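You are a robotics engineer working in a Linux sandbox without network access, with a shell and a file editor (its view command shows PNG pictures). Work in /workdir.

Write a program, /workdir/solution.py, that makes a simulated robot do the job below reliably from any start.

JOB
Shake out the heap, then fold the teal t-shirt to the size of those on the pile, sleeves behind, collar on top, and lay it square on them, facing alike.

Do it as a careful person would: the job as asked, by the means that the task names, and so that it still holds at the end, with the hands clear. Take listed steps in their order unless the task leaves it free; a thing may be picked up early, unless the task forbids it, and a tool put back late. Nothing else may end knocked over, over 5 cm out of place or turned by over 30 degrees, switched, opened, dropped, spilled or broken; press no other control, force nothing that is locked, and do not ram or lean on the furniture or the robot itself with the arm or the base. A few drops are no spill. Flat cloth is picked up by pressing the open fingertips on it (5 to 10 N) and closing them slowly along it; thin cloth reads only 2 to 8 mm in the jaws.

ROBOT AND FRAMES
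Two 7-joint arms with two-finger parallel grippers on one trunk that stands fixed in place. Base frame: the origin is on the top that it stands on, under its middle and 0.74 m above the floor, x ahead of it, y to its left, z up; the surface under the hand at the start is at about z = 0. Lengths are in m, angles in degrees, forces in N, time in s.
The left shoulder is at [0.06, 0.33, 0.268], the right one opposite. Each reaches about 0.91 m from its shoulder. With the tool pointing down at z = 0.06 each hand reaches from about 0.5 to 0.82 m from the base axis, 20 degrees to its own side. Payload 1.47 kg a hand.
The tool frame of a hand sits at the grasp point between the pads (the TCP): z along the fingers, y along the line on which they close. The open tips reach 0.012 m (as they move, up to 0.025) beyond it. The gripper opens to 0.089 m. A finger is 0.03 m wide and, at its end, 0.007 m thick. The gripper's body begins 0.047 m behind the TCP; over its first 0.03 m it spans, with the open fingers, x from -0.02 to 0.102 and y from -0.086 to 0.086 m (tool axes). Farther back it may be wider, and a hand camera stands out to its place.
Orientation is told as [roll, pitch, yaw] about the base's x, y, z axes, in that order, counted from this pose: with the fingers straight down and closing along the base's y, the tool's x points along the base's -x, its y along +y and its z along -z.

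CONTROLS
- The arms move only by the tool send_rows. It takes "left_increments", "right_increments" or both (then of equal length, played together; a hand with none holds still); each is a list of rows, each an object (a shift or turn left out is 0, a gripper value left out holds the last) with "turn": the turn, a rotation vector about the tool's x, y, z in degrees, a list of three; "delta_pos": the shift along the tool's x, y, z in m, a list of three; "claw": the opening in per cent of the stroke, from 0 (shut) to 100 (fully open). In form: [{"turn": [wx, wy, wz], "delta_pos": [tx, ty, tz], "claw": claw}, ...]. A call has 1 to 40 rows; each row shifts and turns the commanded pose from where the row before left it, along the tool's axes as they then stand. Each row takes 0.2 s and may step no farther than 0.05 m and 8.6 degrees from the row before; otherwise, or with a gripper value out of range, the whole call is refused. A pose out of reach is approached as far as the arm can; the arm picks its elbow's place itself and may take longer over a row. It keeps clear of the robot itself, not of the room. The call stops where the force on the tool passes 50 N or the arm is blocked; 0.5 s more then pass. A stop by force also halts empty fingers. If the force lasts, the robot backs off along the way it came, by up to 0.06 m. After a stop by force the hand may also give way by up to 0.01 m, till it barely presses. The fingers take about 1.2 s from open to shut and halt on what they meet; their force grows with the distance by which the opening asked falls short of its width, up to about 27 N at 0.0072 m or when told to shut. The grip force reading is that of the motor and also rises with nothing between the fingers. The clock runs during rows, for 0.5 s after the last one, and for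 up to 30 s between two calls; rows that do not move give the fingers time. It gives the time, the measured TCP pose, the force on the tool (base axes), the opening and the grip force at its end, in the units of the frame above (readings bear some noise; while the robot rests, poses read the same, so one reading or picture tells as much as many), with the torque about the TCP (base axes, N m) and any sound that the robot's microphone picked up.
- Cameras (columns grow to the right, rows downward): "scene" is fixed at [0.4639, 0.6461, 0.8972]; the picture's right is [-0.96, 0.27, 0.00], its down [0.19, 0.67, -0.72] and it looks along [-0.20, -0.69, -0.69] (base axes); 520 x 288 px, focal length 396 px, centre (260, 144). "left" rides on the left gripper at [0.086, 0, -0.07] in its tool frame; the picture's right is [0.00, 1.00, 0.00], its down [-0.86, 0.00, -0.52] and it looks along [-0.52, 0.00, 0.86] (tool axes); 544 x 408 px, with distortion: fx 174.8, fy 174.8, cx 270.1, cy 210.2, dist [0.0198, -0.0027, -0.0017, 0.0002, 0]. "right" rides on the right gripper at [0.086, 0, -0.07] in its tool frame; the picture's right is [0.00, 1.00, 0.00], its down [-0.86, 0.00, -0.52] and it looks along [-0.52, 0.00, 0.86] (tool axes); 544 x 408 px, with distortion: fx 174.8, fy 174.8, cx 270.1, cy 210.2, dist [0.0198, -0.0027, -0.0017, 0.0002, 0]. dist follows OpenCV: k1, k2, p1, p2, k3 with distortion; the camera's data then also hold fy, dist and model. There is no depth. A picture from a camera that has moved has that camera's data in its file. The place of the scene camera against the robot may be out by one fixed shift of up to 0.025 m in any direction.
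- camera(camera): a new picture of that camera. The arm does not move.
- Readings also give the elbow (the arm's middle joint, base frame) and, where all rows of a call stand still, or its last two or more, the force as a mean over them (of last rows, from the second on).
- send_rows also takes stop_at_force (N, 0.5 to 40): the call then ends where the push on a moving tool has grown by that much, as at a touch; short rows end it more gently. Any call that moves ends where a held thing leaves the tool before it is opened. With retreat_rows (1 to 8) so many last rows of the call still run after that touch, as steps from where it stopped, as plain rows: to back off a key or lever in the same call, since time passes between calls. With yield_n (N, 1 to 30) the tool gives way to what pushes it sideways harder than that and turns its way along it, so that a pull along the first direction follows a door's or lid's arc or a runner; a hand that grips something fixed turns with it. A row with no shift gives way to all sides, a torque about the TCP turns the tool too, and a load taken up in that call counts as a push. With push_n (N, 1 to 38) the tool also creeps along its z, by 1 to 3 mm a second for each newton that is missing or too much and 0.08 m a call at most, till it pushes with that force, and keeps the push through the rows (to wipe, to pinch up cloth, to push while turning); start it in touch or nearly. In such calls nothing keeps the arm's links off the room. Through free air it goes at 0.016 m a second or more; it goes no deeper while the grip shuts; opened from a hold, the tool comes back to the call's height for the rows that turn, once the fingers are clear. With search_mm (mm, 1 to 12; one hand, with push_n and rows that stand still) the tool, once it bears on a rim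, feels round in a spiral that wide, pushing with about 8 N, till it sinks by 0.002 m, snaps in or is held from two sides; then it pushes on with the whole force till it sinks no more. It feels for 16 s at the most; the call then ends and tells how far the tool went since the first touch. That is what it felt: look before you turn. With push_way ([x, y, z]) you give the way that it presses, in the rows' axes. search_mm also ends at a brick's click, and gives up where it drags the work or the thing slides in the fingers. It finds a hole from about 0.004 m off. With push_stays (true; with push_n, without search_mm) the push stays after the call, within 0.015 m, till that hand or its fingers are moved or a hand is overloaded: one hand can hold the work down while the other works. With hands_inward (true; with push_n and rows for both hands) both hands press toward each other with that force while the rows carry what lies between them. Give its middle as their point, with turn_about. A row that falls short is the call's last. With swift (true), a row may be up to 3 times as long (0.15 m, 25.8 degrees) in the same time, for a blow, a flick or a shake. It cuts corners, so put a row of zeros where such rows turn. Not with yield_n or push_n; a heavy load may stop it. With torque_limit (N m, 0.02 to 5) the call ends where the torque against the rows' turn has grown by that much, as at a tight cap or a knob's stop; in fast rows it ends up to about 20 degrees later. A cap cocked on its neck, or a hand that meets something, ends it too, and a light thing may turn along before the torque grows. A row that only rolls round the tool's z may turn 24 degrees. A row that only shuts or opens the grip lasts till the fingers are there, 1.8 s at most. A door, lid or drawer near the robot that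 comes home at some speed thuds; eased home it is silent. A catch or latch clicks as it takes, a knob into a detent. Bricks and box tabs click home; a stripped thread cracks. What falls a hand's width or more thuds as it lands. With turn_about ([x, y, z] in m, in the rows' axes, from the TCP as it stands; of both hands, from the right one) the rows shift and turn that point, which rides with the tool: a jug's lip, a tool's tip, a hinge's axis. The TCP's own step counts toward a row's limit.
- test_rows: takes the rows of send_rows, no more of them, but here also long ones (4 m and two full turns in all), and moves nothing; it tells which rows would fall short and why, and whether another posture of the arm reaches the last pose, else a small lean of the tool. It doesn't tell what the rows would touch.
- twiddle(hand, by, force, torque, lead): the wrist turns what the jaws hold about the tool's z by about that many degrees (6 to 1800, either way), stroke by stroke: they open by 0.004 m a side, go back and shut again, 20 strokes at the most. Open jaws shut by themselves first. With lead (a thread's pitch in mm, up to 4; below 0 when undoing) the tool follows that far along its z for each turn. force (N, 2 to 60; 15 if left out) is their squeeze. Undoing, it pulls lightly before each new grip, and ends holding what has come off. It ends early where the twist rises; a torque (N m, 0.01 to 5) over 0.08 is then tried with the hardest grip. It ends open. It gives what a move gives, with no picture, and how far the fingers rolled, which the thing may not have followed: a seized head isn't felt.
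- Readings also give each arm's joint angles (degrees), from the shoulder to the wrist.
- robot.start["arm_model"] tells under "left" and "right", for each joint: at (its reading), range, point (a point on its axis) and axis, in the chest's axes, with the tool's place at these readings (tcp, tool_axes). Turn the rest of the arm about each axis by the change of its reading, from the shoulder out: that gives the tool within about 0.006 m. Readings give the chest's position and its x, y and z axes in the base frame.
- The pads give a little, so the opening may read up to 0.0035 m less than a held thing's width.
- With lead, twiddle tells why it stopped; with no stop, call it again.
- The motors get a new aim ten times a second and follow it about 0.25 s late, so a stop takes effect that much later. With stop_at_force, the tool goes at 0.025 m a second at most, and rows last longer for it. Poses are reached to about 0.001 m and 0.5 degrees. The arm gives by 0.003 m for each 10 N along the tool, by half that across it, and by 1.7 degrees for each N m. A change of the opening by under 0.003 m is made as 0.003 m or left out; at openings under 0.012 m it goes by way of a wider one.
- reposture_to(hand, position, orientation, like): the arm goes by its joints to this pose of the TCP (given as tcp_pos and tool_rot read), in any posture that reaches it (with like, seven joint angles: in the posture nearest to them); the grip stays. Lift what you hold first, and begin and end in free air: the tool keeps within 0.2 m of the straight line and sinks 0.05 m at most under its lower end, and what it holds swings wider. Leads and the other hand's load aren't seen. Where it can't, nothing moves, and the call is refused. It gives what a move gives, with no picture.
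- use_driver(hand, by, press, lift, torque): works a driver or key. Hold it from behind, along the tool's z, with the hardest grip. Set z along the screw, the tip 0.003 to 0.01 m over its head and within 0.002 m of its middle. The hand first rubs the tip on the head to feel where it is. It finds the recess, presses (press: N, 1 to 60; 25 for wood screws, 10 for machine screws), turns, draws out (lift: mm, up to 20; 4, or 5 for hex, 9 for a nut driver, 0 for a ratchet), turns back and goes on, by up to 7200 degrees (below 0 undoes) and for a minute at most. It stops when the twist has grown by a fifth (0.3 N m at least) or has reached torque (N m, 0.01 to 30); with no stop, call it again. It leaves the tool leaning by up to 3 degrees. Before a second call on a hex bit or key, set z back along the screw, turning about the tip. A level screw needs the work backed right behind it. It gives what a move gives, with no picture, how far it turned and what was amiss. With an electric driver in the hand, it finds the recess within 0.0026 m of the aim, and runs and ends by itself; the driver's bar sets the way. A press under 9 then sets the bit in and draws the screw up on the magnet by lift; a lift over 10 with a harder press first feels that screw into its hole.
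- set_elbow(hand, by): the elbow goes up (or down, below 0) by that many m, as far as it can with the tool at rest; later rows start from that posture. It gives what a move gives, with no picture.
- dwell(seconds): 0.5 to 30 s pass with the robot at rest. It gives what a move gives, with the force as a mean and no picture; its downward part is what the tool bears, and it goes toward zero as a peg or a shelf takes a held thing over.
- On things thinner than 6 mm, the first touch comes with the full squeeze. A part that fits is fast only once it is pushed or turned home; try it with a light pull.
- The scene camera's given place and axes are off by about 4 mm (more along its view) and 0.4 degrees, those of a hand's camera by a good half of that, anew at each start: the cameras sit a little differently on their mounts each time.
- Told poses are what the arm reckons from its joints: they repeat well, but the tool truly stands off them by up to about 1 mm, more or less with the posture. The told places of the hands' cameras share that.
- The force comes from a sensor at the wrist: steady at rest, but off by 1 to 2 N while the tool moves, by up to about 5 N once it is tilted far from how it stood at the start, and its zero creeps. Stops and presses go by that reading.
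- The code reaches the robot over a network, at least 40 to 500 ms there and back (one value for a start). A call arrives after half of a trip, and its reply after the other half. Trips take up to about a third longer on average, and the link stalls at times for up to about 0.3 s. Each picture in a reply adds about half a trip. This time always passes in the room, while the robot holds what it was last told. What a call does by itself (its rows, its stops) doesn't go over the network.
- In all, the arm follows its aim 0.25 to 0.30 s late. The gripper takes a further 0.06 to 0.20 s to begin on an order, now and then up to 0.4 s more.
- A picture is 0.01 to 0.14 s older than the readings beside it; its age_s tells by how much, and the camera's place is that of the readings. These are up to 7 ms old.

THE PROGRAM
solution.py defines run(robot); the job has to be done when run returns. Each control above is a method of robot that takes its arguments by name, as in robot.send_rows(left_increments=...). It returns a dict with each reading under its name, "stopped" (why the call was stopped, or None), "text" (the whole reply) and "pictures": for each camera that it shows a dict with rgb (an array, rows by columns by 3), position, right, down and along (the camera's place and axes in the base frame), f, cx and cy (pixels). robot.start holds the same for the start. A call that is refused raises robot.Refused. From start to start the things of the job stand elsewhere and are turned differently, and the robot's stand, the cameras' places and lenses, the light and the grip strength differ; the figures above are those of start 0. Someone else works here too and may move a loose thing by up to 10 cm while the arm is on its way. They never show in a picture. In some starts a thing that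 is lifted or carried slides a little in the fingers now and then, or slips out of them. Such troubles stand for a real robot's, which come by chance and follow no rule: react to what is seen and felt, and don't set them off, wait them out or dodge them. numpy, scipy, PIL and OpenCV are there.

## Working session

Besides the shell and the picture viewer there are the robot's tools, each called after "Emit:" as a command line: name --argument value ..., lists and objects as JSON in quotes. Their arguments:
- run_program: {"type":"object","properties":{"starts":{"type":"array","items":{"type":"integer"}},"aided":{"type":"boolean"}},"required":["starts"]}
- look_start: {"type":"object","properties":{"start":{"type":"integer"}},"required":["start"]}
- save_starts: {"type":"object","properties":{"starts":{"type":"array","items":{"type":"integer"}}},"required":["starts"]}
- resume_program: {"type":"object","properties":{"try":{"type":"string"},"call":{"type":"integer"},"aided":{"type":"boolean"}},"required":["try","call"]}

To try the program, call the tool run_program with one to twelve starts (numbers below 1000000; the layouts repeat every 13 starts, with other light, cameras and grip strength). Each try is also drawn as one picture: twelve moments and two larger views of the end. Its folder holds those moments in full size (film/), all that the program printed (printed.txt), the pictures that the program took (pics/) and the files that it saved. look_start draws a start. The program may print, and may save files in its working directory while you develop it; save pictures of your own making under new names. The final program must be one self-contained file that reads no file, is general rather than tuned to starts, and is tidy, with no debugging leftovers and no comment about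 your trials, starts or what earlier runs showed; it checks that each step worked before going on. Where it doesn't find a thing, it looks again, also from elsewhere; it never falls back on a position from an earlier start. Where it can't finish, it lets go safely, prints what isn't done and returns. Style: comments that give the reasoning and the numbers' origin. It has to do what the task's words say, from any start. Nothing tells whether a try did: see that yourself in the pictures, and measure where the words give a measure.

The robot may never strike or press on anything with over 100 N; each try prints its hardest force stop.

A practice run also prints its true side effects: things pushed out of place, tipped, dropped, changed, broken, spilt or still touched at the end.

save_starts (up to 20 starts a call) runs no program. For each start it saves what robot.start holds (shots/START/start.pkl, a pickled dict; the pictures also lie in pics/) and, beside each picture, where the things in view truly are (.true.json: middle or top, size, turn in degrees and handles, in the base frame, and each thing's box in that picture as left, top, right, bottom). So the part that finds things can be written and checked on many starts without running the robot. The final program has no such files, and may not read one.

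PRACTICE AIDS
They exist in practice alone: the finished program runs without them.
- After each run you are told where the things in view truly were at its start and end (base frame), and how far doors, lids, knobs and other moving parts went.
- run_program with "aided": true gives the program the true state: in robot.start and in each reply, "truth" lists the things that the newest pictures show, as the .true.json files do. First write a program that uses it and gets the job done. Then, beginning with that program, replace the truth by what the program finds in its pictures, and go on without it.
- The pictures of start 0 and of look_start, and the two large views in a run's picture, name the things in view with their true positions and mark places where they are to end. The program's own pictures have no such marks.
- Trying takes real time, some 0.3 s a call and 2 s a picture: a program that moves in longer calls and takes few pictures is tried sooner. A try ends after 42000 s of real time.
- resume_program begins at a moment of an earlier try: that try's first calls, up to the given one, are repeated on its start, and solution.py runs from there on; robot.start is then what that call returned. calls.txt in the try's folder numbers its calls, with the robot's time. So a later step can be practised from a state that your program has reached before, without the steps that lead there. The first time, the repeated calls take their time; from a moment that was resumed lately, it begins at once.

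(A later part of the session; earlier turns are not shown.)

```bash
cd /workdir/dev; cat src/d_sight.py src/e_steps.py src/f_shirt.py src/g_pile.py
```

```text
# ---------------------------------------------------------------- seeing the table from above

CELL = 0.002                                # the size of a cell of the top view, about one pixel
CAMERA_PLACE = np.array([0.086, 0, -0.095])  # a hand camera from the fingertips, and its axes
CAMERA_AXES = np.array([[0, 1, 0], [-0.856, 0, -0.517], [-0.517, 0, 0.856]])


def tealness(rgb):
    """Green over red: about 0.7 on the shirts, in light and shade, and under 0.2 on all else."""
    rgb = cv2.GaussianBlur(rgb, (0, 0), 0.7).astype(np.float32)
    return (rgb[..., 1] - rgb[..., 0]) / (rgb[..., 1] + 8)


def warmth(rgb):
    """Red over blue: about 0.8 on the print, 0.45 on the wooden board, near 0 on the table."""
    rgb = cv2.GaussianBlur(rgb, (0, 0), 0.7).astype(np.float32)
    return (rgb[..., 0] - rgb[..., 2]) / (rgb[..., 0] + 8)


def covered_by_arms(picture, balls, radii):
    mask = np.zeros(picture["rgb"].shape[:2], np.uint8)
    ring = np.stack([np.cos(np.arange(12) * np.pi / 6), np.sin(np.arange(12) * np.pi / 6)], 1)
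    for centre, radius in zip(balls, radii):
        ray = centre - picture["position"]
        if ray @ picture["along"] < 0.2 * np.linalg.norm(ray):
            continue
        side = unit(np.cross(ray, picture["down"]))
        u, v, _ = project(picture, centre + radius * ring @ [side, unit(np.cross(ray, side))])
        outline = np.clip(np.stack([u, v], 1), -2000, 2000).astype(np.int32)
        cv2.fillPoly(mask, [cv2.convexHull(outline)], 1)
    return mask > 0


class TopView:
    """Pictures laid onto a level plane. Rows run away from the wall, columns to the right."""

    def __init__(self, room, shots, height=0.004):
        self.room = room
        self.shots = shots
        self.origin = np.array([-0.03, -0.08])     # depth and run of the first cell
        depth, run = np.meshgrid(np.arange(-0.03, room.DEPTH + 0.06, CELL),
                                 np.arange(-0.08, room.LENGTH + 0.02, CELL), indexing="ij")
        self.xy = room.place(depth[..., None], run[..., None])
        points = np.dstack([self.xy, np.full(depth.shape, height)])
        self.rgb = np.zeros(depth.shape + (3,), np.uint8)
        self.teal = np.zeros(depth.shape, np.float32)
        self.warm = np.zeros(depth.shape, np.float32)
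        self.least_teal = np.full(depth.shape, 9, np.float32)
        best = np.zeros(depth.shape)
        for picture, hidden in shots:
            rgb, seen = sample(picture, picture["rgb"], points, hidden)
            teal = tealness(rgb)
            # Each cell is taken from the picture that looks down on it most steeply.
            rays = picture["position"] - points
            steep = seen * rays[..., 2] / np.linalg.norm(rays, axis=2)
            use = steep > best
            best = np.maximum(best, steep)
            self.rgb[use], self.teal[use], self.warm[use] = rgb[use], teal[use], warmth(rgb)[use]
            self.least_teal[seen] = np.minimum(self.least_teal, np.maximum(teal, warmth(rgb) - 0.2))[seen]
        self.seen = best > 0
        self.least_teal[~self.seen] = 0

    def cell(self, xy):
        """Row and column (not rounded) of base frame points."""
        return (np.stack([self.room.depth(xy), self.room.run(xy)], -1) - self.origin) / CELL

    def at(self, image, xy):
        rc = np.rint(self.cell(xy)).astype(int)
        return image[np.clip(rc[..., 0], 0, image.shape[0] - 1), np.clip(rc[..., 1], 0, image.shape[1] - 1)]

    def cloth_parts(self, without=False):
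        """The patches of cloth, the largest first, each with the share of wood around it."""
        labels, count = ndimage.label(ndimage.binary_opening((self.least_teal > 0.33) & ~np.asarray(without)))
        bare = self.seen & (self.teal < 0.25)
        wood = self.warm > np.median(self.warm[bare]) + 0.17
        sizes = np.bincount(labels.ravel(), minlength=count + 1)[1:] * CELL ** 2
        parts = []
        for k in np.argsort(-sizes)[:np.sum(sizes > 0.006)]:
            mask = ndimage.binary_fill_holes(labels == k + 1)
            ring = ndimage.binary_dilation(mask, iterations=6) & ~mask & bare
            parts.append((mask, wood[ring].sum() / max(ring.sum(), 1)))
        return parts


class Eyes:
    """Takes the hand cameras to where they see a stretch of the table."""

    def __init__(self, body):
        self.body = body
        self.lens = {h: body.robot.start["pictures"][h] for h in HANDS}
        self.blind = {h: own_gripper(self.lens[h]) for h in HANDS}

    def shot(self, hand):
        """A picture, and the pixels in it that the robot itself covers."""
        picture = self.body.picture(hand)
        own = Arm.WRIST
        balls = np.vstack([self.body.balls(OTHER[hand]), self.body.balls(hand)[:own]])
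        radii = np.concatenate([Arm.RADII, Arm.RADII[:own]]) + 0.005
        return picture, self.blind[hand] | covered_by_arms(picture, balls, radii)

    def viewpoints(self, hand, points, centres, heights=(0.30, 0.37)):
        """A step to poses with the camera over one of centres, dearer the more of points it misses."""
        goals = np.array([pose(c, z, yaw, -tilt * direction(yaw))
                          for c in centres for z in heights for tilt in (0, 14, 28)
                          for yaw in self.body.room.angle + np.arange(-180, 180, 45)])
        axes = pose_axes(goals)
        cameras = goals[:, :3].copy()
        goals[:, :3] -= axes @ CAMERA_PLACE
        targets = np.column_stack([points, np.zeros(len(points))])
        costs = []
        for camera, tool in zip(cameras, axes):
            right, down, along = CAMERA_AXES @ tool.T
            u, v, seen = project({**self.lens[hand], "position": camera, "right": right,
                                  "down": down, "along": along}, targets)
            seen[seen] = ~self.blind[hand][v[seen].astype(int), u[seen].astype(int)]
            slant = np.linalg.norm(targets[:, :2] - camera[:2], axis=1) / camera[2]
            costs.append(25 * (1 - seen.mean()) + 3 * slant.mean())
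        # The arm may not be able to turn the hand every way, so the best of each yaw are kept.
        order = (np.argsort(np.reshape(costs, (-1, 8)), axis=0)[:12] * 8 + np.arange(8)).ravel()
        return Step(goals[order], np.array(costs)[order])


# ---------------------------------------------------------------- steps that routes are made of

def leans(*sizes):
    return np.array([(0, 0)] + [size * direction(d) for size in sizes for d in range(0, 360, 45)])


HIGH_LEANS = leans(25, 45, 65, 85)     # under the shelf a raised hand has to lie nearly level
LOW_LEANS = leans(15, 30, 45, 60)


def pitches(way, sizes, sideways=(0,)):
    """Leans toward way (below 0: away from it), which turn held cloth about its own edge."""
    return np.array([size * way + side * across(way) for size in sizes for side in sideways])


def through(points, turn=0.0, twists=(0,), choices=HIGH_LEANS, weight=1.0, liked=(0, 0)):
    """A step through points that ends turned by turn and any of twists, with any lean in choices."""
    ends = np.array([[turn + twist, *lean] for twist in twists for lean in choices])
    ways = np.zeros((len(ends), len(points), 6))
    ways[..., :3], ways[..., 3:] = points, ends[:, None]
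    costs = np.abs(ends[:, 0] - turn) + np.linalg.norm(ends[:, 1:] - liked, axis=1)
    return Step(ways, weight * costs / 60)


def arc(start, end, height, count=6):
    """Points on an arch from start to end (each x, y, z) that rises by height."""
    angles = np.pi * np.arange(1, count + 1) / count
    points = start + (np.asarray(end) - start) * (1 - np.cos(angles))[:, None] / 2
    points[:, 2] += height * np.sin(angles)
    return points


class Pinch:
    """A place to pinch cloth. The fingers stand open along the line out, and meet at point.

    With one_sided, the inner finger stays on point and the outer one sweeps the cloth's edge
    up to it, so that the rest of the cloth is not drawn along."""

    HOVER = 0.012

    def __init__(self, point, out, opening=READY, one_sided=False, twists=(0,), lean=(0, 0), surface=0.002):
        self.point, self.out, self.opening = np.asarray(point, float), unit(out), opening
        self.reach = opening / 2 if one_sided else 0.0
        self.twists, self.lean, self.surface = twists, lean, surface

    def approach(self):
        """A step to just over the cloth.

        The hand may tilt about the closing line only, so that both fingers touch alike; the
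        lower corner of the 0.03 m wide fingers then comes first."""
        ways, costs = [], []
        for twist in self.twists:
            out = direction(heading(self.out) + twist)
            for yaw in heading(out) + np.array([-90, 90]):
                for tilt in (0, -12, 12, -24, 24, -36, 36):
                    z = self.surface + self.HOVER + 0.015 * abs(np.sin(np.radians(tilt)))
                    ways.append(pose(self.point + self.reach * out, z, yaw, tilt * direction(yaw)))
                    costs.append(np.sum((ways[-1][4:] - self.lean) ** 2) / 18 ** 2 + abs(twist) / 20)
        return Step(ways, costs)


# ---------------------------------------------------------------- the shirt's shape

class Outline:
    """The outline of the flat shirt, as measured in top views: x across from its middle, y down
    from the collar's tips. Each stretch is named after the part that it bounds."""

    HALF = [("collar", 0, 0.012), ("collar", 0.033, 0.009), ("collar", 0.052, 0.0),
            ("shoulder", 0.066, 0.013), ("sleeve", 0.136, 0.042), ("sleeve", 0.195, 0.072),
            ("sleeve", 0.247, 0.106), ("sleeve", 0.203, 0.188), ("side", 0.163, 0.180),
            ("side", 0.154, 0.26), ("hem", 0.150, 0.42), (None, 0, 0.42)]
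    LENGTH, HALF_WIDTH = 0.42, 0.152

    def __init__(self):
        points, normals, names = [], [], []
        for (name, *a), (_, *b) in zip(self.HALF, self.HALF[1:]):
            step = np.subtract(b, a)
            count = max(1, round(np.linalg.norm(step) / 0.008))
            points += [a + step * (k + 0.5) / count for k in range(count)]
            normals += [-across(unit(step))] * count
            names += [name] * count
        self.points = np.vstack([points, np.multiply(points, [-1, 1])])
        self.normals = np.vstack([normals, np.multiply(normals, [-1, 1])])
        self.names = np.array(names * 2)

    def top_edge(self, x):
        """y of the shoulder line at x."""
        return np.interp(abs(x), *np.array([p[1:] for p in self.HALF[:7]]).T)


OUTLINE = Outline()


class Frame:
    """Axes on the table for a flat thing: y runs along down, x a quarter turn to its right.

    So on a shirt that lies face down, x points to its wearer's left."""

    def __init__(self, origin, down):
        self.origin, self.down = np.asarray(origin, float), unit(down)
        self.side = -across(self.down)

    def at(self, x, y):
        return self.origin + np.multiply.outer(x, self.side) + np.multiply.outer(y, self.down)

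    def local(self, points):
        return (points - self.origin) @ np.array([self.side, self.down]).T


class Cloth:
    """The shirt's silhouette in a top view."""

    def __init__(self, view, mask):
        self.view, self.mask = view, mask
        self.points = view.xy[mask]
        self.area = mask.sum() * CELL ** 2
        self.centre = self.points.mean(0)
        self.print_shows = (mask & (view.warm > 0.55)).sum() * CELL ** 2 > 1e-4
        inside, outside = ndimage.distance_transform_edt(mask), ndimage.distance_transform_edt(~mask)
        self.distance = ndimage.gaussian_filter((outside - inside + mask - 0.5) * CELL, 1.0)
        by_depth, by_run = np.gradient(ndimage.gaussian_filter(self.distance, 1.5), CELL)
        self.outward = -by_depth[..., None] * view.room.ahead - by_run[..., None] * view.room.left
        self.rim = mask & (inside < 1.2)

    def tip_near(self, point):
        """Where to pinch the tip at a point of the rim, and the way that it points."""
        away = np.linalg.norm(self.points - point, axis=1)
        grasp = self.points[away < 0.028].mean(0)
        return grasp, unit(grasp - self.points[away < 0.07].mean(0))

    def farthest(self, way):
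        reach = self.points @ way
        return self.points[reach > reach.max() - 0.004].mean(0)

    def edge(self, point, out, within=0.05):
        """Where the cloth ends on the line through point along out, over a finger's width."""
        along, beside = ((self.points - point) @ np.array([out, across(out)]).T).T
        near = (np.abs(along) < within)
        ends = [along[near & (np.abs(beside - b) < 0.004)].max(initial=-within) for b in (-0.01, 0, 0.01)]
        return point + out * np.median(ends)

    def sharpest(self, count=6):
        """Points of the rim with the least cloth around them: most often sleeves and corners."""
        around = ndimage.gaussian_filter(self.mask.astype(np.float32), 0.022 / CELL)[self.rim]
        found = []
        for point in self.view.xy[self.rim][np.argsort(around)]:
            if len(found) < count and all(np.linalg.norm(point - other) > 0.05 for other in found):
                found.append(point)
        return found

    def agreement(self, placings, slack):
        """How well each point of the outline meets the rim (0 to 1), for placings (n by 3: the
        collar's place and the heading toward the hem)."""
        down = direction(placings[:, 2]).T
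        axes = np.stack([-across(down.T).T, down], 1)
        points = placings[:, None, :2] + OUTLINE.points @ axes
        facing = (self.view.at(self.outward, points) * (OUTLINE.normals @ axes)).sum(-1)
        return np.exp(-(self.view.at(self.distance, points) / slack) ** 2) * np.clip((facing - 0.6) / 0.3, 0, 1)

    def match(self):
        """Lays the outline on the silhouette so that most of it meets the rim, even where only
        a part of the shirt lies flat. The collar counts most, as nothing else has its shape.

        Gives the shirt's frame and the share that meets of each part, by name and side."""
        weight = np.array([{"collar": 3, "shoulder": 2, "sleeve": 1}.get(name, 0.5) for name in OUTLINE.names])
        rim, outward = self.view.xy[self.rim][::3], self.outward[self.rim][::3]
        facing = np.degrees(np.arctan2(outward[:, 1], outward[:, 0]))
        # The middle of the collar is tried at each point of the rim.
        placings = np.vstack([np.column_stack([rim + 0.012 * direction(facing + turn).T, facing + turn + 180])
                              for turn in range(-20, 21, 5)])
        steps = np.stack(np.meshgrid(*[[-1, 0, 1]] * 3), -1).reshape(-1, 3) * [1, 1, 250]
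        for keep, step, slack in ((40, 0.006, 0.012), (20, 0.004, 0.009), (10, 0.002, 0.007), (4, 0.001, 0.007)):
            best = placings[np.argsort(self.agreement(placings, slack) @ weight)[-keep:]]
            placings = (best[:, None] + step * steps).reshape(-1, 3)
        best = placings[np.argmax(self.agreement(placings, 0.007) @ weight)]
        meets = self.agreement(best[None], 0.010)[0]
        shares = {(name, side): meets[(OUTLINE.names == name) & (OUTLINE.points[:, 0] * side > 0)].mean()
                  for name in set(OUTLINE.names) for side in (-1, 1)}
        return Frame(best[:2], direction(best[2])), shares


# ---------------------------------------------------------------- the pile

def rectangle(points):
    """Middle, direction of the longer side, width and length of the least rectangle round points."""
    middle, (a, b), angle = cv2.minAreaRect(points.astype(np.float32))
    return np.array(middle), direction(angle + 90 * (b > a)), min(a, b) + CELL, max(a, b) + CELL


def crossing(starts, ends):
    """The point nearest to some lines."""
    flats = [np.eye(3) - np.outer(unit(b - a), unit(b - a)) for a, b in zip(starts, ends)]
    return np.linalg.solve(sum(flats), sum(flat @ a for flat, a in zip(flats, starts)))


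class Pile:
    """The folded shirts on their board. The frame starts in the middle of the collar's end."""

    BOARD = 0.02      # how far the board stands out around them

    def __init__(self, room, shots):
        """From two pictures, the first taken from straight above, where no side of it shows."""
        prints = []
        for shot in shots:
            view, mask = self.patch(room, shot, 0.05)
            spot = mask & ndimage.binary_erosion(view.warm > 0.55)
            if spot.sum() * CELL ** 2 < 3e-4:
                raise Failure("the print on the pile's top shirt was not seen")
            prints.append(above(view.xy[spot].mean(0), 0.05))
        kite = crossing([picture["position"] for picture, _ in shots], prints)
        self.top = kite[2]
        # The top shirt is widest about half its thickness below its top.
        view, mask = self.patch(room, shots[0], self.top - 0.012)
        self.middle, along, self.width, self.length = rectangle(view.xy[mask])
        whole = view.seen[ndimage.binary_dilation(mask, iterations=2) & ~mask].mean() > 0.93
        if not (whole and 0.015 < self.top < 0.15 and mask.sum() * CELL ** 2 > 0.85 * self.width * self.length):
            note("bad pile", view=view, whole=whole, top=self.top, w=self.width, l=self.length, a=mask.sum() * CELL ** 2)
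            raise Failure("the pile was not seen whole")
        # The print lies on the chest, beyond the middle as seen from the collar.
        down = along * np.sign((kite[:2] - self.middle) @ along)
        self.frame = Frame(self.middle - down * self.length / 2, down)

    @staticmethod
    def patch(room, shot, height):
        view = TopView(room, [shot], height)
        on_wood = [mask for mask, wood in view.cloth_parts() if wood > 0.2]
        if not on_wood:
            raise Failure("the pile was not found")
        return view, on_wood[0]

    def outside(self, points):
        """How far points lie outside it, seen from above."""
        beyond = np.abs(self.frame.local(points[..., :2]) - [0, self.length / 2]) - [self.width / 2, self.length / 2]
        return np.linalg.norm(np.maximum(beyond, 0), axis=-1)

    def distance(self, points):
        return np.hypot(self.outside(points), np.maximum(points[..., 2] - self.top, 0))

    def corners(self):
        return self.frame.at(np.array([-1, 1, 1, -1]) * self.width / 2, np.array([0, 0, 1, 1]) * self.length)
```

```bash
cd /workdir/dev; cat src/h_job.py
```

```text
# ---------------------------------------------------------------- the job

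SIDES = {"left": -1, "right": 1}           # which way each hand lies along the table
ANY_TWIST = (0, -30, 30, -60, 60, 90)
V = dict(hold_x=0.115, hold_across=True, fold_across=True, hem_hands=2, carry_bite=0.035)


def note(*args, **more):
    pass


class Worker:
    """Looking, taking and letting go: what all steps of the job are made of."""

    def __init__(self, robot):
        self.body = Body(robot)
        self.eyes = Eyes(self.body)
        self.room = self.body.room = find_room([robot.start["pictures"][h] for h in HANDS])

    def spot(self, depth, run, z):
        return above(self.room.place(depth, run), z)

    def area(self, depths, runs):
        return np.array([self.room.place(d, r) for d in np.linspace(*depths, 5) for r in np.linspace(*runs, 7)])

    def look(self, areas, roam=0.09, centre=None):
        """Pictures of an area for each hand, from at most roam beside its middle (or centre)."""
        shifts = roam * np.array([a * self.room.ahead + b * self.room.left for a in (-1, 0, 1) for b in (-1, 0, 1)])
        steps = {h: [self.eyes.viewpoints(h, points, shifts + (points.mean(0) if centre is None else centre))]
                 for h, points in areas.items()}
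        self.body.begin(self.body.plan(steps, "a look"))
        return [self.eyes.shot(h) for h in areas]

    def halves(self, attempt):
        """The table's halves, to be looked at from another place at each attempt."""
        depths = [(0.1, 0.55), (0.02, 0.35), (0.25, 0.6)][attempt]
        return {"left": self.area(depths, (0.1, 0.55)), "right": self.area(depths, (0.62, 1.08))}

    def find_shirt(self, areas=None):
        """The shirt as it lies. Where it is not seen whole, the free hands look from elsewhere."""
        areas = areas or {"left": self.area((0.02, 0.45), (0.14, 0.45)), "right": self.area((0.02, 0.45), (0.35, 0.66))}
        for attempt in range(3):
            view = TopView(self.room, self.look({h: a for h, a in areas.items() if h not in self.body.holding}))
            parts = [mask for mask, wood in view.cloth_parts(self.room.pile.outside(view.xy) < 0.012) if wood < 0.2]
            areas = self.halves(attempt)
            if parts:
                cloth = Cloth(view, parts[0])
                around = ndimage.binary_dilation(cloth.mask, iterations=3) & ~cloth.mask
                note("view", view=view, cloth=cloth, seen=view.seen[around].mean())
                if view.seen[around].mean() > (0.6 if self.body.holding else 0.96) or attempt == 2:
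                    return cloth
                some = cloth.points[::len(cloth.points) // 30]
                areas = {h: some - 0.08 * (1 + attempt) * side * self.room.left for h, side in SIDES.items()}
        raise Failure("the shirt was not found")

    def find_pile(self):
        """Measures the pile from above, searching the table for it where need be."""
        corners = self.room.pile.corners() if self.room.pile else None
        for attempt in range(3):
            if corners is None:
                view = TopView(self.room, self.look(self.halves(attempt)), 0.04)
                on_wood = [mask for mask, wood in view.cloth_parts() if wood > 0.2]
                if not on_wood:
                    continue
                corners = cv2.boxPoints(cv2.minAreaRect(view.xy[on_wood[0]].astype(np.float32)))
            try:
                self.room.pile = Pile(self.room, [self.look_down_on(corners), self.look_down_on(corners, 0.12)])
                note("pile", pile=self.room.pile)
                return self.room.pile
            except Failure as failure:
                note("no pile", why=failure)
                corners = None
        raise Failure("the pile was not found")

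    def handiest(self, point):
        """The hand that has point nearest to the middle of its reach."""
        return min(HANDS, key=lambda h: abs(np.linalg.norm(point - self.body.arms[h].base) - 0.4))

    def look_down_on(self, corners, aside=0.0):
        """A picture of a rectangle from straight above, or of its middle from a little aside."""
        middle = corners.mean(0)
        rim = np.vstack(np.linspace(corners, np.roll(corners, 1, 0), 4)) - middle
        points = middle + np.vstack([rim * scale for scale in ((0.4, 0.7) if aside else (1.1, 1.2, 1.3))])
        centre = middle + aside * unit(self.room.place(0.15, self.room.LENGTH / 2) - middle)
        return self.look({self.handiest(middle): points}, 0.025, centre)[0]

    def take(self, plan, pinches):
        """Goes to the pinches with which plan begins, presses with 7 N and closes the fingers slowly."""
        body = self.body
        body.begin(plan)
        body.go(plan.legs[:1], {h: p.opening for h, p in pinches.items()})
        shut = np.array([0, 0.2, 0.4, 0.6, 0.8, 1, 1])
        paths = {}
        for hand, pinch in pinches.items():
            closing = pose_axes(body.aim[hand])[:, 1]
            inward = -closing * np.sign(closing[:2] @ pinch.out) * pinch.reach
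            paths[hand] = body.aim[hand] + np.outer(shut, [*inward, 0, 0, 0])
            body.taken_at[hand] = body.aim[hand]
        body.holding |= set(pinches)
        body.send(paths, {h: p.opening * (1 - shut) for h, p in pinches.items()}, push_n=7)
        self.check_hold()

    def check_hold(self):
        # Two layers of the cloth read 2.7 mm in the jaws.
        for hand in self.body.holding:
            if self.body.gap(hand) < 0.0012:
                raise Failure(f"the {hand} hand holds no cloth")

    def carry(self, legs, **options):
        self.body.go(legs, **options)
        self.check_hold()

    def release(self):
        """Opens the hands that hold, and draws them back out of the cloth and up."""
        body, steps = self.body, {}
        for hand in body.holding:
            back = body.aim[hand][:3] - 0.03 * pose_axes(body.aim[hand])[:, 2]
            shifts = leans(0.03, 0.06)
            steps[hand] = [Step([[back, above(back[:2] + shift, max(back[2], CLEAR))] for shift in shifts],
                                20 * np.linalg.norm(shifts, axis=1))]
        body.grip({h: 0.03 for h in steps})
        body.holding.clear()
        body.move(body.search(steps).legs)
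        body.grip({h: READY for h in steps})

    def let_go(self):
        """Lowers whatever is held onto the table, and opens the hands."""
        body = self.body
        for hand in [h for h in body.holding if body.aim[h][2] > 0.12]:
            place = self.spot(0.2, np.clip(self.room.run(body.aim[hand]), 0.2, 0.55), 0.08)
            plan = body.search({hand: [through([place], 0, range(-180, 181, 60), LOW_LEANS, 0.1)]})
            if plan.margin >= body.LEAST_MARGIN:
                body.move(plan.legs)
        if body.holding:
            self.release()

    def first_with_room(self, options, what, enough=0.008):
        """The first of options (pairs of a label and steps) that leaves enough room, or else the
        cheapest; gives its label and plan."""
        found = []
        for label, steps in options:
            plan = self.body.search(steps)
            note("plan", what=what, margin=plan.margin, cost=plan.cost)
            if plan.margin >= enough:
                return label, plan
            if plan.margin >= self.body.LEAST_MARGIN:
                found.append((label, plan))
        if not found:
            raise Failure(f"the arms have no room for {what}")
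        return min(found, key=lambda f: f[1].cost)


class Job(Worker):
    """Shakes the shirt out, lays it flat on its face, folds it, and turns it over onto the pile."""

    # ---- shaking out

    def free_end(self):
        """The run at which the free part of the table ends."""
        return np.clip(self.room.run(self.room.pile.corners()).min(), 0.6, 0.66)

    def hang(self, cloth, tips):
        """The left hand lifts the shirt by one of tips, shakes it, and trails it along the table."""
        end = self.free_end()

        def option(tip):
            grasp, out = cloth.tip_near(tip)
            pinch = Pinch(grasp, across(out), 0.05, twists=ANY_TWIST, surface=0.006)
            twists = (-90, 0, 90)
            # The shirt is 0.5 m long from corner to corner.
            way = [self.spot(0.17, end - 0.24, 0.42), self.spot(0.17, end - 0.06, 0.5), self.spot(0.15, end - 0.31, 0.27)]
            first = above(0.7 * grasp + 0.3 * self.room.place(0.17, end - 0.3), 0.22)
            return pinch, {"left": [pinch.approach(), through([first], 0, (-50, 0, 50), HIGH_LEANS, 0.3)]
                           + [through([point], 0, twists, HIGH_LEANS, 0.2) for point in way]
                           + [through([self.spot(0.14, end - 0.56, 0.03)], 0, twists, LOW_LEANS, 0.5)]}

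        pinch, plan = self.first_with_room(map(option, tips), "lifting the shirt")
        self.take(plan, {"left": pinch})
        self.carry(plan.legs[1:4], speed=0.35)
        self.shake([0, 0, -0.11], 3)
        note("hung")
        self.carry(plan.legs[4:], speed=0.3)
        note("trailed")

    def shake(self, stroke, times):
        body = self.body
        rows = np.outer([1, 0] * times + [0], [*stroke, 0, 0, 0])
        stopped = body.send({h: body.aim[h] + rows for h in body.holding}, swift=True)
        if stopped:
            raise Failure(stopped)

    def shake_out(self, cloth, tips, hangs):
        """Hangs the shirt from one end after another, and spreads it between the last two.

        What trails farthest behind the hand is a sleeve or a corner of the hem. Spread between a
        sleeve and the opposite corner, the shirt shows its collar and both shoulders."""
        for count in range(1, hangs + 3):
            self.hang(cloth, tips)
            cloth = self.find_shirt({"right": self.area((0.03, 0.3), (0.3, 0.62))})
            tips = [cloth.farthest(-self.room.left)]
            # From a true end it trails 0.37 m or more.
            length = np.linalg.norm(tips[0] - self.body.aim["left"][:2])
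            note("length", length=length)
            if count >= hangs and length > 0.36:
                return self.spread(*cloth.tip_near(tips[0]))
            self.release()
        raise Failure("the shirt stays tangled")

    def spread(self, grasp, out):
        """The right hand takes the trailing end; both hands pull the shirt taut in the air, shake
        it and lay it down toward the wall."""
        body, room, middle = self.body, self.room, self.free_end() - 0.27
        pinch = Pinch(grasp, across(out), twists=ANY_TWIST, surface=0.006)
        held = {"left": body.aim["left"][:2], "right": grasp}
        width = np.linalg.norm(held["left"] - grasp)
        turn, twists = wrap(heading(room.left) - heading(held["left"] - grasp)), (-40, 0, 40)

        def place(hand, depth, width, z):
            return self.spot(depth, middle + SIDES[hand] * width / 2, z)

        def laying(hand, depth, width):
            return [through([place(hand, depth / 2 + 0.03, width, 0.19)], turn, twists, HIGH_LEANS, 0.3),
                    through([place(hand, 0.06, width, 0.02)], turn, twists, LOW_LEANS, 1)]

        def lifting(hand, depth):
            top = place(hand, depth, width, 0.40)
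            return [pinch.approach() if hand == "right" else STAY,
                    through([above(0.6 * held[hand] + 0.4 * top[:2], 0.2)], 0.4 * turn, twists, HIGH_LEANS, 0.3),
                    through([top], turn, twists, HIGH_LEANS, 0.3)] + laying(hand, depth, 0.43)

        depth, plan = self.first_with_room(((d, {h: lifting(h, d) for h in HANDS}) for d in (0.36, 0.32, 0.27)),
                                           "spreading the shirt")
        self.take(plan, {"right": pinch})
        self.carry(plan.legs[1:3], speed=0.3)
        for widest in np.arange(0.48, width + 0.01, -0.03):
            plan = body.search({h: [Step([[place(h, depth, widest, 0.40)]])] for h in HANDS})
            if plan.margin >= body.LEAST_MARGIN:
                body.move(plan.legs, speed=0.025, stop_at_force=2.5)
                break
        width = np.linalg.norm((body.aim["left"] - body.aim["right"])[:2]) - 0.02
        note("stretched", width=width)
        self.carry([{h: [[*place(h, depth, width, 0.40), *body.aim[h][3:]]] for h in HANDS}])
        self.shake([*0.06 * room.ahead, -0.02], 2)
        self.carry(body.plan({h: laying(h, depth, width) for h in HANDS}, "laying the shirt down").legs, speed=0.2)
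        self.release()
        note("spread")

    # ---- laying it flat

    def flat_places(self):
        """Frames for the flat shirt, hem at the wall, the roomiest first. It only just fits between
        the wall and the robot's feet."""
        room = self.room
        feet = np.array([arm.base for arm in self.body.arms.values()] + [[0, 0]])
        found = []
        for run in np.arange(0.3, 0.5, 0.02):
            for depth in np.arange(0.455, 0.41, -0.005):
                frame = Frame(room.place(depth, run), room.ahead)
                outline = frame.at(*OUTLINE.points.T)
                if np.linalg.norm(outline[:, None] - feet, axis=2).min() > 0.058:
                    break
            # The hands will work at the shoulders and the cuffs.
            hands = frame.at(np.array([-0.21, -0.11, 0.11, 0.21]), np.array([0.13, 0.07, 0.07, 0.13]))
            cramped = np.maximum(0, 0.24 - np.linalg.norm(hands[:, None] - feet[:2], axis=2)) ** 2
            on_board = max(0, Pile.BOARD + 0.02 - room.pile.outside(outline).min())
            found.append((10 * cramped.sum() - depth + 3 * on_board, frame))
        return [frame for _, frame in sorted(found, key=lambda f: f[0])]

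    def spread_by_shoulders(self, cloth, frame):
        """Lifts the shirt by its shoulders, shakes it and lays it down, drawing it from the wall.

        The cloth stays on the same side of the fingers all the while, so no edge is turned over."""
        x, pinches = V["hold_x"], {}
        for hand, side in SIDES.items():
            edge = cloth.edge(frame.at(side * x, OUTLINE.top_edge(x)), -frame.down, 0.025)
            if V["hold_across"]:
                bite = 0.03
                pinches[hand] = Pinch(edge + bite * frame.down, -frame.down, one_sided=True, twists=(0, -20, 20))
            else:
                bite = 0.018
                pinches[hand] = Pinch(edge + bite * frame.down, side * frame.side + 0.4 * frame.down, one_sided=True, twists=(0, -20, 20))
        y = OUTLINE.top_edge(x) + bite
        half = np.linalg.norm(pinches["left"].point - pinches["right"].point) / 2 - 0.002
        hanging = OUTLINE.LENGTH - y

        def route(hand, goal):
            turn, across_by = wrap(heading(goal.down) - heading(frame.down)), SIDES[hand] * half
            wall = self.room.depth(goal.origin)

            def to(y, z, sizes, weight, liked=0):
                return through([above(goal.at(across_by, y), z)], turn, (-15, 0, 15),
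                               pitches(goal.down, sizes, (-25, 0, 25)), weight, liked * goal.down)

            first = above(0.6 * pinches[hand].point + 0.4 * goal.at(across_by, wall - 0.2), 0.2)
            return [pinches[hand].approach(), through([first], 0.4 * turn, (-15, 0, 15), LOW_LEANS, 0.5),
                    to(wall - 0.18, hanging + 0.05, (0, 25, 45, 60, 75), 0.5),
                    to(wall - 0.025, hanging + 0.02, (50, 65, 80), 0.5),
                    to((wall - 0.025 + y) / 2 + 0.01, hanging / 2, (0, 20, 40, 60), 0.5),
                    to(y, 0.018, (-30, -15, 0, 15, 30), 3, 15 if V["hold_across"] else 0)]

        _, plan = self.first_with_room(((goal, {h: route(h, goal) for h in HANDS}) for goal in self.flat_places()[:4]),
                                       "laying the shirt flat", 0.005)
        self.take(plan, pinches)
        self.carry(plan.legs[1:3], speed=0.3)
        self.shake([*-0.06 * self.room.ahead, -0.02], 2)
        note("shoulders up", photos=True)
        self.carry(plan.legs[3:], speed=0.15)
        note("laid flat", photos=True)
        self.release()

    def lay_flat(self):
        """Works on the shirt, however it lies, till it lies flat on its face."""
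        laid = False
        for _ in range(8):
            cloth = self.find_shirt()
            frame, meets = cloth.match()
            note("match", cloth=cloth, frame=frame, meets=meets)
            collar = min(meets["collar", -1], meets["collar", 1]) > 0.8 and cloth.area > 0.065
            shoulders = collar and meets["shoulder", -1] + meets["shoulder", 1] > 1.3
            if laid and cloth.area > 0.105:
                return cloth, frame
            laid = shoulders and not cloth.print_shows and frame.down @ self.room.ahead > -0.2
            if V.get("any_face"):
                laid = shoulders
            if laid:
                self.spread_by_shoulders(cloth, frame)
            elif shoulders:
                # It comes to lie face down if the left hand last holds it by its wearer's right
                # side, and each hanging leads to the other side.
                side = 1 if meets["sleeve", 1] > meets["sleeve", -1] else -1
                wearers_right = (side == 1) == cloth.print_shows
                self.shake_out(cloth, [cloth.farthest(unit(side * frame.side - 0.4 * frame.down))], 1 if wearers_right else 2)
            else:
                # Tips at the wall are those that were held last time.
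                tips = sorted(cloth.sharpest(), key=lambda tip: self.room.depth(tip) < 0.14)
                self.shake_out(cloth, tips, V.get("hangs", 2))
        raise Failure("the shirt would not lie flat")

    # ---- folding

    def folding(self, pinch, goal, rise, height):
        """Steps that take a pinched edge over to goal. The fingers end up pointing back along the
        flap, so that its edge is left turned over."""
        back = unit(pinch.point - goal)
        points = arc(above(pinch.point, 0.003), above(goal, height), rise)
        return [pinch.approach(), through(points[:3], 0, (0, -15, 15), pitches(back, range(-20, 61, 20), (-20, 0, 20)), 1, 30 * back),
                through(points[3:], 0, (0, -15, 15), pitches(back, range(-60, 76, 15), (-40, -20, 0, 20, 40)), 3,
                        45 * back - np.asarray(pinch.lean))]

    def fold_over(self, options, what):
        """Makes the cheapest of some folds; each maps hands to the arguments of folding."""
        pinches, plan = self.first_with_room((({h: fold[0] for h, fold in option.items()},
                                               {h: self.folding(*fold) for h, fold in option.items()})
                                              for option in options), what, 1)
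        self.take(plan, pinches)
        self.carry(plan.legs[1:], speed=0.15)
        note("folded " + what, photos=True)
        self.release()

    def fold_sides(self, cloth, frame):
        """Folds each side onto the back: first by the cuff, then by the corner of the hem."""
        x, y = frame.local(cloth.points).T
        hem = np.percentile(y, 99.5)
        for side in (-1, 1):
            out = side * frame.side
            cuff = cloth.tip_near(cloth.points[np.argmax(side * x - (y > 0.27))])[0]
            corner = frame.at(side * OUTLINE.HALF_WIDTH, min(hem, self.room.depth(frame.origin) - 0.02) - 0.03)
            for start, rise in ((cuff, 0.065), (corner, 0.03)):
                edge = cloth.edge(start, out)
                if V["fold_across"]:
                    pinch = Pinch(edge - 0.028 * out, out, one_sided=True, twists=(0, -20, 20))
                else:
                    point = edge - 0.014 * out - self.room.ahead * max(0, 0.085 - self.room.depth(edge))
                    pinch = Pinch(point, frame.down, 0.035, twists=(0, -20, 20), lean=-30 * out)
                far, along = frame.local(pinch.point)
                # The creases run together a little toward the hem, which must not show at the end.
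                crease = self.room.pile.width / 2 + 0.002 - 0.025 * along
                goal = frame.at(2 * side * crease - far, along)
                self.fold_over([{h: (pinch, goal, rise, 0.02)} for h in HANDS], "a side")
            if V.get("looks") and side == -1:
                self.find_shirt()

    def fold_hem(self, cloth, frame):
        """Folds the hem up over the back."""
        hem = frame.local(cloth.edge(frame.at(0, OUTLINE.LENGTH), frame.down, 0.08))[1]
        y = min(hem - 0.02, self.room.depth(frame.origin) - 0.035)
        # The bend itself takes up about 0.02 m of cloth.
        to = 2 * self.room.pile.length - y - 0.005
        if V["hem_hands"] == 2:
            fold = {h: (Pinch(frame.at(side * 0.069, y), frame.side, 0.032, twists=(0, -30, 30), surface=0.006),
                        frame.at(side * 0.069, to), 0.09, 0.03) for h, side in SIDES.items()}
            try:
                return self.fold_over([fold], "the hem")
            except Failure:
                if self.body.holding:
                    raise
        options = [{h: (Pinch(frame.at(0, y), frame.side, 0.075, surface=0.006), frame.at(0, to), 0.09, 0.03)}
                   for h in HANDS]
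        self.fold_over(options, "the hem")

    # ---- onto the pile

    def stack(self, cloth, frame):
        """Lifts the packet by its fold and lays it on the pile, collar first, which turns it over."""
        pile, bite = self.find_pile(), V["carry_bite"]
        x, y = frame.local(cloth.points).T
        length = np.percentile(y, 99.5)
        band = x[(y > length - 0.06) & (y < length - 0.02)]
        edge = cloth.edge(frame.at((band.min() + band.max()) / 2, length), frame.down)
        length = frame.local(edge)[1]
        pinch = Pinch(edge - bite * frame.down, frame.down, bite + 0.015, one_sided=True, surface=0.015)
        hanging, goal = length - bite, pile.frame
        end = (pile.length + length) / 2 - bite
        turn = wrap(heading(goal.down) - heading(-frame.down))
        note("packet", length=length, width=band.max() - band.min())

        def to(points, z, turn, way, sizes, weight, liked=0):
            return through([above(p, z) for p in points], turn, (0,), pitches(way, sizes, (-8, 0, 8)), weight, liked * way)

        def steps(hand):
            high, some = pile.top + hanging + 0.05, range(-45, 46, 15)
            start, over = pinch.point - 0.4 * hanging * frame.down, goal.at(0, end - hanging - 0.02)
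            # The way to the pile leads round the arm's own base.
            out = np.linspace(start, over, 5)[1:-1] - self.body.arms[hand].base
            via = self.body.arms[hand].base + out * np.maximum(1, 0.25 / np.linalg.norm(out, axis=1))[:, None]
            return [pinch.approach(),
                    to([pinch.point - 0.3 * hanging * frame.down], 0.5 * hanging, 0, frame.down, some, 0.5),
                    to([start], high, 0, frame.down, some, 0.5),
                    to(via[:2], high, turn / 2, frame.down, some, 0.5),
                    to([via[2], over], high, turn, -goal.down, some, 0.5),
                    to([goal.at(0, end - hanging - 0.01)], high - 0.045, turn, -goal.down, some, 0.5),
                    to([goal.at(0, end)], pile.top + 0.025, turn, -goal.down, some, 3, 30)]

        hand, plan = self.first_with_room(((h, {h: steps(h)}) for h in HANDS), "carrying the folded shirt", 1)
        self.take(plan, {hand: pinch})
        note("packet pinched", photos=True)
        self.carry(plan.legs[1:3], speed=0.15)
        note("packet up", photos=True)
        self.carry(plan.legs[3:5], speed=0.2, rest=3)
        note("over pile", photos=True)
        self.carry(plan.legs[5:], speed=0.1)
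        note("on pile", photos=True)
        self.release()

    def run(self):
        self.body.grip({h: READY for h in HANDS})
        self.find_pile()
        cloth, frame = self.lay_flat()
        self.fold_sides(cloth, frame)
        self.fold_hem(self.find_shirt(), frame)
        self.stack(self.find_shirt(), frame)
        note("end", view=TopView(self.room, [self.look_down_on(self.room.pile.corners())], 0.06))
```

```bash
cd /workdir/dev; cat dbg.py harness.py mkh.py var1.py build.sh all.sh; cat fake2.py | head -150; ls /workdir; ls /workdir/runs 2>/dev/null | head -50
```

```text
# ======== development logging (not part of the final program)
import time as _time, pickle as _pickle
from PIL import Image as _Image
_T0=_time.time()
_LOG=[None]; _R=[None]
def print(*a):
    if _LOG[0] is None: _LOG[0]=open('log.txt','w')
    _LOG[0].write(' '.join(str(x) for x in a)+'\n'); _LOG[0].flush()
class Logged:
    def __init__(s,robot):
        s.r=robot; s.start=robot.start; s.Refused=robot.Refused; s.n=0; s.truth=robot.start.get('truth'); s.clock=0; _R[0]=s; s.job=None
    def __getattr__(s,name):
        f=getattr(s.r,name)
        def call(**kw):
            if s.clock>V.get('limit',1e9): raise SystemExit('time limit')
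            r=f(**kw); s.n+=1
            if r.get('truth'): s.truth=r['truth']
            if name=='camera': return r
            s.clock=r.get('clock')
            line=f"[{s.n}] t={r.get('clock')} real={_time.time()-_T0:.0f}"+(' repost' if name=='reposture_to' else '')
            for h in HANDS:
                if h+'_increments' in kw or kw.get('hand')==h:
                    line+=f" | {h[0].upper()} {_tab(r[h+'_tcp_pos'])} F{r[h+'_wrist_force']} g{r[h+'_finger_gap']*1000:.1f}"
            if r.get('stopped'): line+=' STOP '+r['stopped'][:110]
            for l in r.get('text','').split('\n'):
                if ':' not in l and l.strip() and not l.startswith('stopped'): line+=' ## '+l
            print(line)
            with open('state.txt','a') as fh: fh.write(repr({'n':s.n,'kw':kw,**{k:v for k,v in r.items() if k not in('text','pictures')}})+'\n')
            return r
        return call
    def shirt(s):
        for t in s.truth or []:
            if t['name']=='teal t-shirt': return t
def _tab(p):
    j=_R[0].job
    return '(%.3f %.3f %.3f)'%((j.room.depth(p),j.room.run(p),p[2]) if j else tuple(p))
_NV=[0]
def _fmt(v):
    if isinstance(v,(float,np.floating)): return '%.3f'%v
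    if isinstance(v,Pile): return 'mid %s w%.3f l%.3f top%.3f yaw%.1f'%(v.middle.round(3),v.width,v.length,v.top,heading(-v.frame.down)-90)
    if isinstance(v,Frame): return _tab([*v.origin,0])+' %.1f'%wrap(heading(v.down)-_R[0].job.room.angle)
    if isinstance(v,Cloth): return 'A%.3f print%d'%(v.area,v.print_shows)
    if isinstance(v,dict) and ('collar',1) in v: return ' '.join('%s %.2f %.2f'%(k[:4],v[k,-1],v[k,1]) for k in('collar','shoulder','sleeve','side','hem'))
    return str(v)
def note(tag,view=None,photos=False,**more):
    robot=_R[0]; t=robot.shirt()
    line='    '+tag+' '+' '.join(f'{k}={_fmt(v)}' for k,v in more.items())
    if tag=='plan': line+=' cpu %.0f'%_time.process_time()
    if t and (not more or view): line+=' | h '+' '.join(_tab(c) for c in t['own_corners'])+' n '+_tab(t['neck'])+f" open {t['lies_open']} top {t['top_z']}"
    if view is not None or (photos and V.get('photos')):
        _NV[0]+=1; name=f"v{_NV[0]:02d}_{tag.replace(' ','_')}"; line+=' -> '+name
    print(line)
    if view is not None:
        im=view.rgb.copy(); pt=lambda m:tuple(int(round(x)) for x in view.cell(np.asarray(m)[:2])[::-1])
        if t:
            for k,c in enumerate(t['own_corners']+[t['neck']]): cv2.putText(im,'hhssn'[k],np.add(pt(c),(-3,3)),0,0.35,(255,255,0),1)
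        _Image.fromarray(im).save(name+'.png')
        _pickle.dump({'shots':view.shots,'corner':view.room.corner,'angle':view.room.angle,'truth':t,'all':robot.truth},open(name+'.pkl','wb'))
    elif photos and V.get('photos'):
        ims=[robot.camera(camera=c)['pictures'][c]['rgb'] for c in ('left','right','scene')]
        _Image.fromarray(np.hstack([np.pad(i,[(0,408-min(408,i.shape[0])),(0,0),(0,0)])[:408] for i in ims])).save(name+'.jpg',quality=92)

COMMON=dict(any_face=True,photos=True,looks=True,limit=300)
_K=('hold_across','hold_x','fold_across','hem_hands','carry_bite')
VARIANTS={i:dict(zip(_K,v)) for i,v in {0:(1,.115,1,1,.035),2:(0,.115,0,1,.025),3:(1,.1,1,2,.045),4:(0,.1,0,1,.035),5:(1,.115,1,1,.035),6:(1,.14,0,2,.025),7:(1,.1,0,1,.045),8:(1,.115,1,2,.035),9:(0,.14,1,1,.025),10:(1,.1,0,2,.035),11:(1,.14,1,1,.045),12:(0,.115,1,2,.035)}.items()}

_PILES={0: [43.0, 4.5, 6.5, 95.7, -0.6, 79.8, -130.6, -62.0, -61.2, 33.0, 138.5, 28.7, 97.3, 139.3], 1: [-49.7, -26.3, 11.5, 128.4, 5.2, 77.5, 139.3, 45.2, 6.6, 5.6, 91.8, -0.6, 81.6, -129.2], 2: [67.0, 4.4, -18.9, 95.8, 1.5, 80.0, -132.1, -52.7, -23.7, 15.6, 121.7, 6.3, 81.3, 140.7], 3: [31.3, 15.0, 12.4, 101.1, -3.5, 64.3, -135.2, -63.1, -17.7, 39.0, 128.1, 12.2, 66.2, 149.7], 4: [40.1, 2.7, 7.7, 107.6, -0.4, 69.7, -132.0, -57.4, -60.5, 37.1, 145.4, 32.1, 89.7, 142.6], 5: [-59.4, -33.1, 35.4, 133.3, 19.1, 75.5, 146.5, 47.2, -9.9, 5.0, 112.3, 0.9, 77.6, -128.1], 6: [-23.6, 34.7, 96.6, 93.2, -34.5, 91.1, -106.4, -61.4, -23.4, 30.6, 124.7, 12.0, 76.1, 144.1], 7: [-55.4, -27.6, 27.5, 126.2, 12.6, 79.0, 146.9, 50.9, -5.3, 4.1, 104.2, 0.4, 81.1, -125.1], 8: [35.5, -7.5, 5.6, 115.8, 0.8, 71.7, -139.2, -68.6, -20.9, 40.5, 130.7, 14.6, 66.1, 144.1], 9: [35.9, -6.1, 18.0, 114.7, 1.9, 71.1, -126.9, -70.1, -22.9, 39.8, 125.3,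 15.1, 73.3, 143.0], 10: [32.9, 15.9, 11.4, 99.8, -3.4, 64.6, -134.7, -64.3, -25.3, 29.1, 119.1, 12.1, 83.5, 141.0], 11: [54.9, 7.3, -4.7, 103.9, 0.7, 68.7, -130.0, -53.0, -41.5, 26.1, 129.7, 17.0, 88.9, 146.9], 12: [34.3, -4.2, 20.8, 104.6, 1.5, 79.3, -125.2, -56.7, -25.6, 17.9, 121.5, 7.7, 83.1, 138.6]}
def run(robot):
    L=Logged(robot)
    key=robot.start['left_joint angles']+robot.start['right_joint angles']
    i=min(_PILES,key=lambda k:np.abs(np.subtract(_PILES[k],key)).sum())
    V.update(COMMON); V.update(VARIANTS.get(i,{})); print('layout',i,V)
    try:
        L.job=Job(L); L.job.run()
    except (Failure,SystemExit) as f:
        print('END',f)
    except Exception:
        import traceback; print('CRASH',traceback.format_exc())
"""mkh.py variants.py -> harness.py (picks the variant by the layout's pile position)"""
import sys,pickle
P=pickle.load(open('/workdir/dev/piles.pkl','rb'))
open('/workdir/dev/harness.py','w').write(open(sys.argv[1]).read()+'''
_PILES=%r
def run(robot):
    L=Logged(robot)
    key=robot.start['left_joint angles']+robot.start['right_joint angles']
    i=min(_PILES,key=lambda k:np.abs(np.subtract(_PILES[k],key)).sum())
    V.update(COMMON); V.update(VARIANTS.get(i,{})); print('layout',i,V)
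    try:
        L.job=Job(L); L.job.run()
    except (Failure,SystemExit) as f:
        print('END',f)
    except Exception:
        import traceback; print('CRASH',traceback.format_exc())
'''%{i:(lambda s:list(s['left_joint angles'])+list(s['right_joint angles']))(pickle.load(open(f'/workdir/shots/{i}/start.pkl','rb'))) for i in range(13)})

COMMON=dict(any_face=True,photos=True,looks=True,limit=300)
_K=('hold_across','hold_x','fold_across','hem_hands','carry_bite')
VARIANTS={i:dict(zip(_K,v)) for i,v in {0:(1,.115,1,1,.035),2:(0,.115,0,1,.025),3:(1,.1,1,2,.045),4:(0,.1,0,1,.035),5:(1,.115,1,1,.035),6:(1,.14,0,2,.025),7:(1,.1,0,1,.045),8:(1,.115,1,2,.035),9:(0,.14,1,1,.025),10:(1,.1,0,2,.035),11:(1,.14,1,1,.045),12:(0,.115,1,2,.035)}.items()}
#!/bin/bash
# build.sh exp.py : sources + debug + experiment -> solution.py
cd /workdir/dev; cat src/*.py dbg.py "$@" > ../solution.py
#!/bin/bash
cd /workdir/dev; export OMP_NUM_THREADS=1 OPENBLAS_NUM_THREADS=1
python3 fake2.py 0 1 2 3 4 5 6 > /tmp/a.txt 2>&1 & python3 fake2.py 7 8 9 10 11 12 > /tmp/b.txt 2>&1; wait; cat /tmp/a.txt /tmp/b.txt | cut -c1-${W:-260}
"""dry run of the whole job: kinematics + a paper-folding stand-in for the cloth"""
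import sys,os,fake,pickle,time,glob,json,numpy as np,cv2
R=pickle.load(open('/workdir/dev/rooms.pkl','rb'))
PILES=pickle.load(open('/workdir/dev/piles.pkl','rb'))
def dry(i,variant={},verbose=False,shift=(0,0),mirror=None):
    os.makedirs('/tmp/fk',exist_ok=True); os.chdir('/tmp/fk'); t0=time.process_time()
    G=fake.load(''.join(open('/workdir/dev/'+f).read() for f in ['dbg.py','why.py'])); log=[]; G['print']=lambda *a:log.append(' '.join(map(str,a)))
    G.setdefault('V',{}).update(variant); r=fake.Fake(i,G); room=G['Room'](R[i]['corner'],R[i]['angle']); P=room.place; F=G['Frame']; d=G['direction']
    c,yaw=PILES[i]; c=np.add(c,shift); pf=F(c,-d(yaw+90)); box=lambda f,w,l,y=0:f.at(np.array([-1,1,1,-1])*w/2,np.array([-1,-1,1,1])*l/2+y)
    H=np.array([p[1:] for p in G['Outline'].HALF]); full=np.vstack([H,(H*[-1,1])[::-1]])
    st={'poly':[np.array([c[:2] for c in [t for t in R[i]['T'].values() if t['name']=='teal t-shirt'][0]['corners']])],'sides':0}
    def render(p):
        im=np.full(p['rgb'].shape,150,np.uint8)
        def paint(poly,z,col):
            dense=np.concatenate([np.linspace(poly[k-1],poly[k],8) for k in range(len(poly))]); u,v,_=G['project'](p,np.column_stack([dense,np.full(len(dense),z)]))
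            if ((np.column_stack([dense,np.full(len(dense),z)])-p['position'])@p['along']).min()>0.03: cv2.fillPoly(im,[np.clip(np.stack([u,v],1),-3000,3000).round().astype(np.int32)],col)
        paint(box(pf,.224,.27),.008,(150,110,70))
        for poly in st['poly']: paint(poly,.003,(35,125,115))
        for z in (.012,.025,.038): paint(box(pf,.186,.222),z,(35,125,115))
        paint(box(pf,.045,.045,.025),.05 if st['poly'] else .07,(240,150,30))
        return im
    r.render=render; L=G['Logged'](r); note=G['note']
    def hook(tag,**kw):
        b=L.job.body
        if tag=='trailed': st['poly']=[np.array([P(*p) for p in[(.14,.1),(.08,.4),(.16,.53),(.22,.4)]])]
        if tag=='spread':
            m=mirror or (1 if i%2 else -1); a,e=(b.aim[h][:2] for h in (('left','right') if m==1 else ('right','left')))
            A,E=np.array([-.225*m,.11]),np.array([.14*m,.405]); f=F([0,0],[0,1]); ang=G['heading'](e-a)-G['heading'](f.at(*E)-f.at(*A)); f=F([0,0],d(90+ang)); f=F((a+e)/2-f.at(*(A+E)/2),f.down)
            pts=np.vstack([H[:11]*[m,1],(H[:7]*[-m,1])[::-1]]); st['poly']=[f.at(*pts.T)]
        if tag=='laid flat':
            a,e=b.aim['left'][:2],b.aim['right'][:2]; dn=G['across'](G['unit'](e-a)); st['f']=f=F((a+e)/2-dn*.06,dn); st['poly']=[f.at(*full.T)]
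        if tag=='folded a side':
            st['sides']+=1
            if st['sides']>=4: st['poly']=[st['f'].at(np.clip(full[:,0],-.092,.092),full[:,1])]
        if tag=='folded the hem': st['poly']=[st['f'].at(np.clip(full[:,0],-.092,.092),np.minimum(full[:,1],.225))]
        if tag=='on pile': st['poly']=[]
        kw.pop('view',None) if tag!='bad pile' else 0; note(tag,**kw)
    G['note']=hook
    try: L.job=G['Job'](L); L.job.run(); res='ok'
    except G['Failure'] as f: res='FAIL '+str(f)
    plans=[l.split('what=')[1].replace('margin=','').replace('cost=','').split(' cpu')[0].split() for l in log if l.startswith('    plan')]
    print(i,res,'t',L.clock,'rep',getattr(r,'reposts',0),'cpu',round(time.process_time()-t0),' '.join('%s:%d/%d'%((p[0] if len(p[0])>3 else p[1])[:4],float(p[-2])*1000,float(p[-1])) for p in plans),flush=True)
    if verbose: print('\n'.join(log))
    elif res!='ok': print('\n'.join([l for l in log if 'WHY' in l][-2:])[:700])
if __name__=='__main__':
    var=eval('dict(%s)'%os.environ.get('V',''))
    D={'VARIANTS':{}}
    if os.environ.get('VF'): exec(open(os.environ['VF']).read(),D)
    for i in map(int,sys.argv[1:]): dry(i,{**var,**D['VARIANTS'].get(i,{})},os.environ.get('VERB'))
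dev
pics
runs
shots
solution.py
start0
003_start2
004_start0
004_start6
004_start7
004_start9
005_start9
006_start9
007_start0
007_start1
007_start10
007_start11
007_start12
007_start2
007_start3
007_start4
007_start5
007_start6
007_start7
007_start8
008_start8
009_start0
009_start10
009_start11
009_start12
009_start2
009_start3
009_start4
009_start5
009_start6
009_start7
009_start8
009_start9
```

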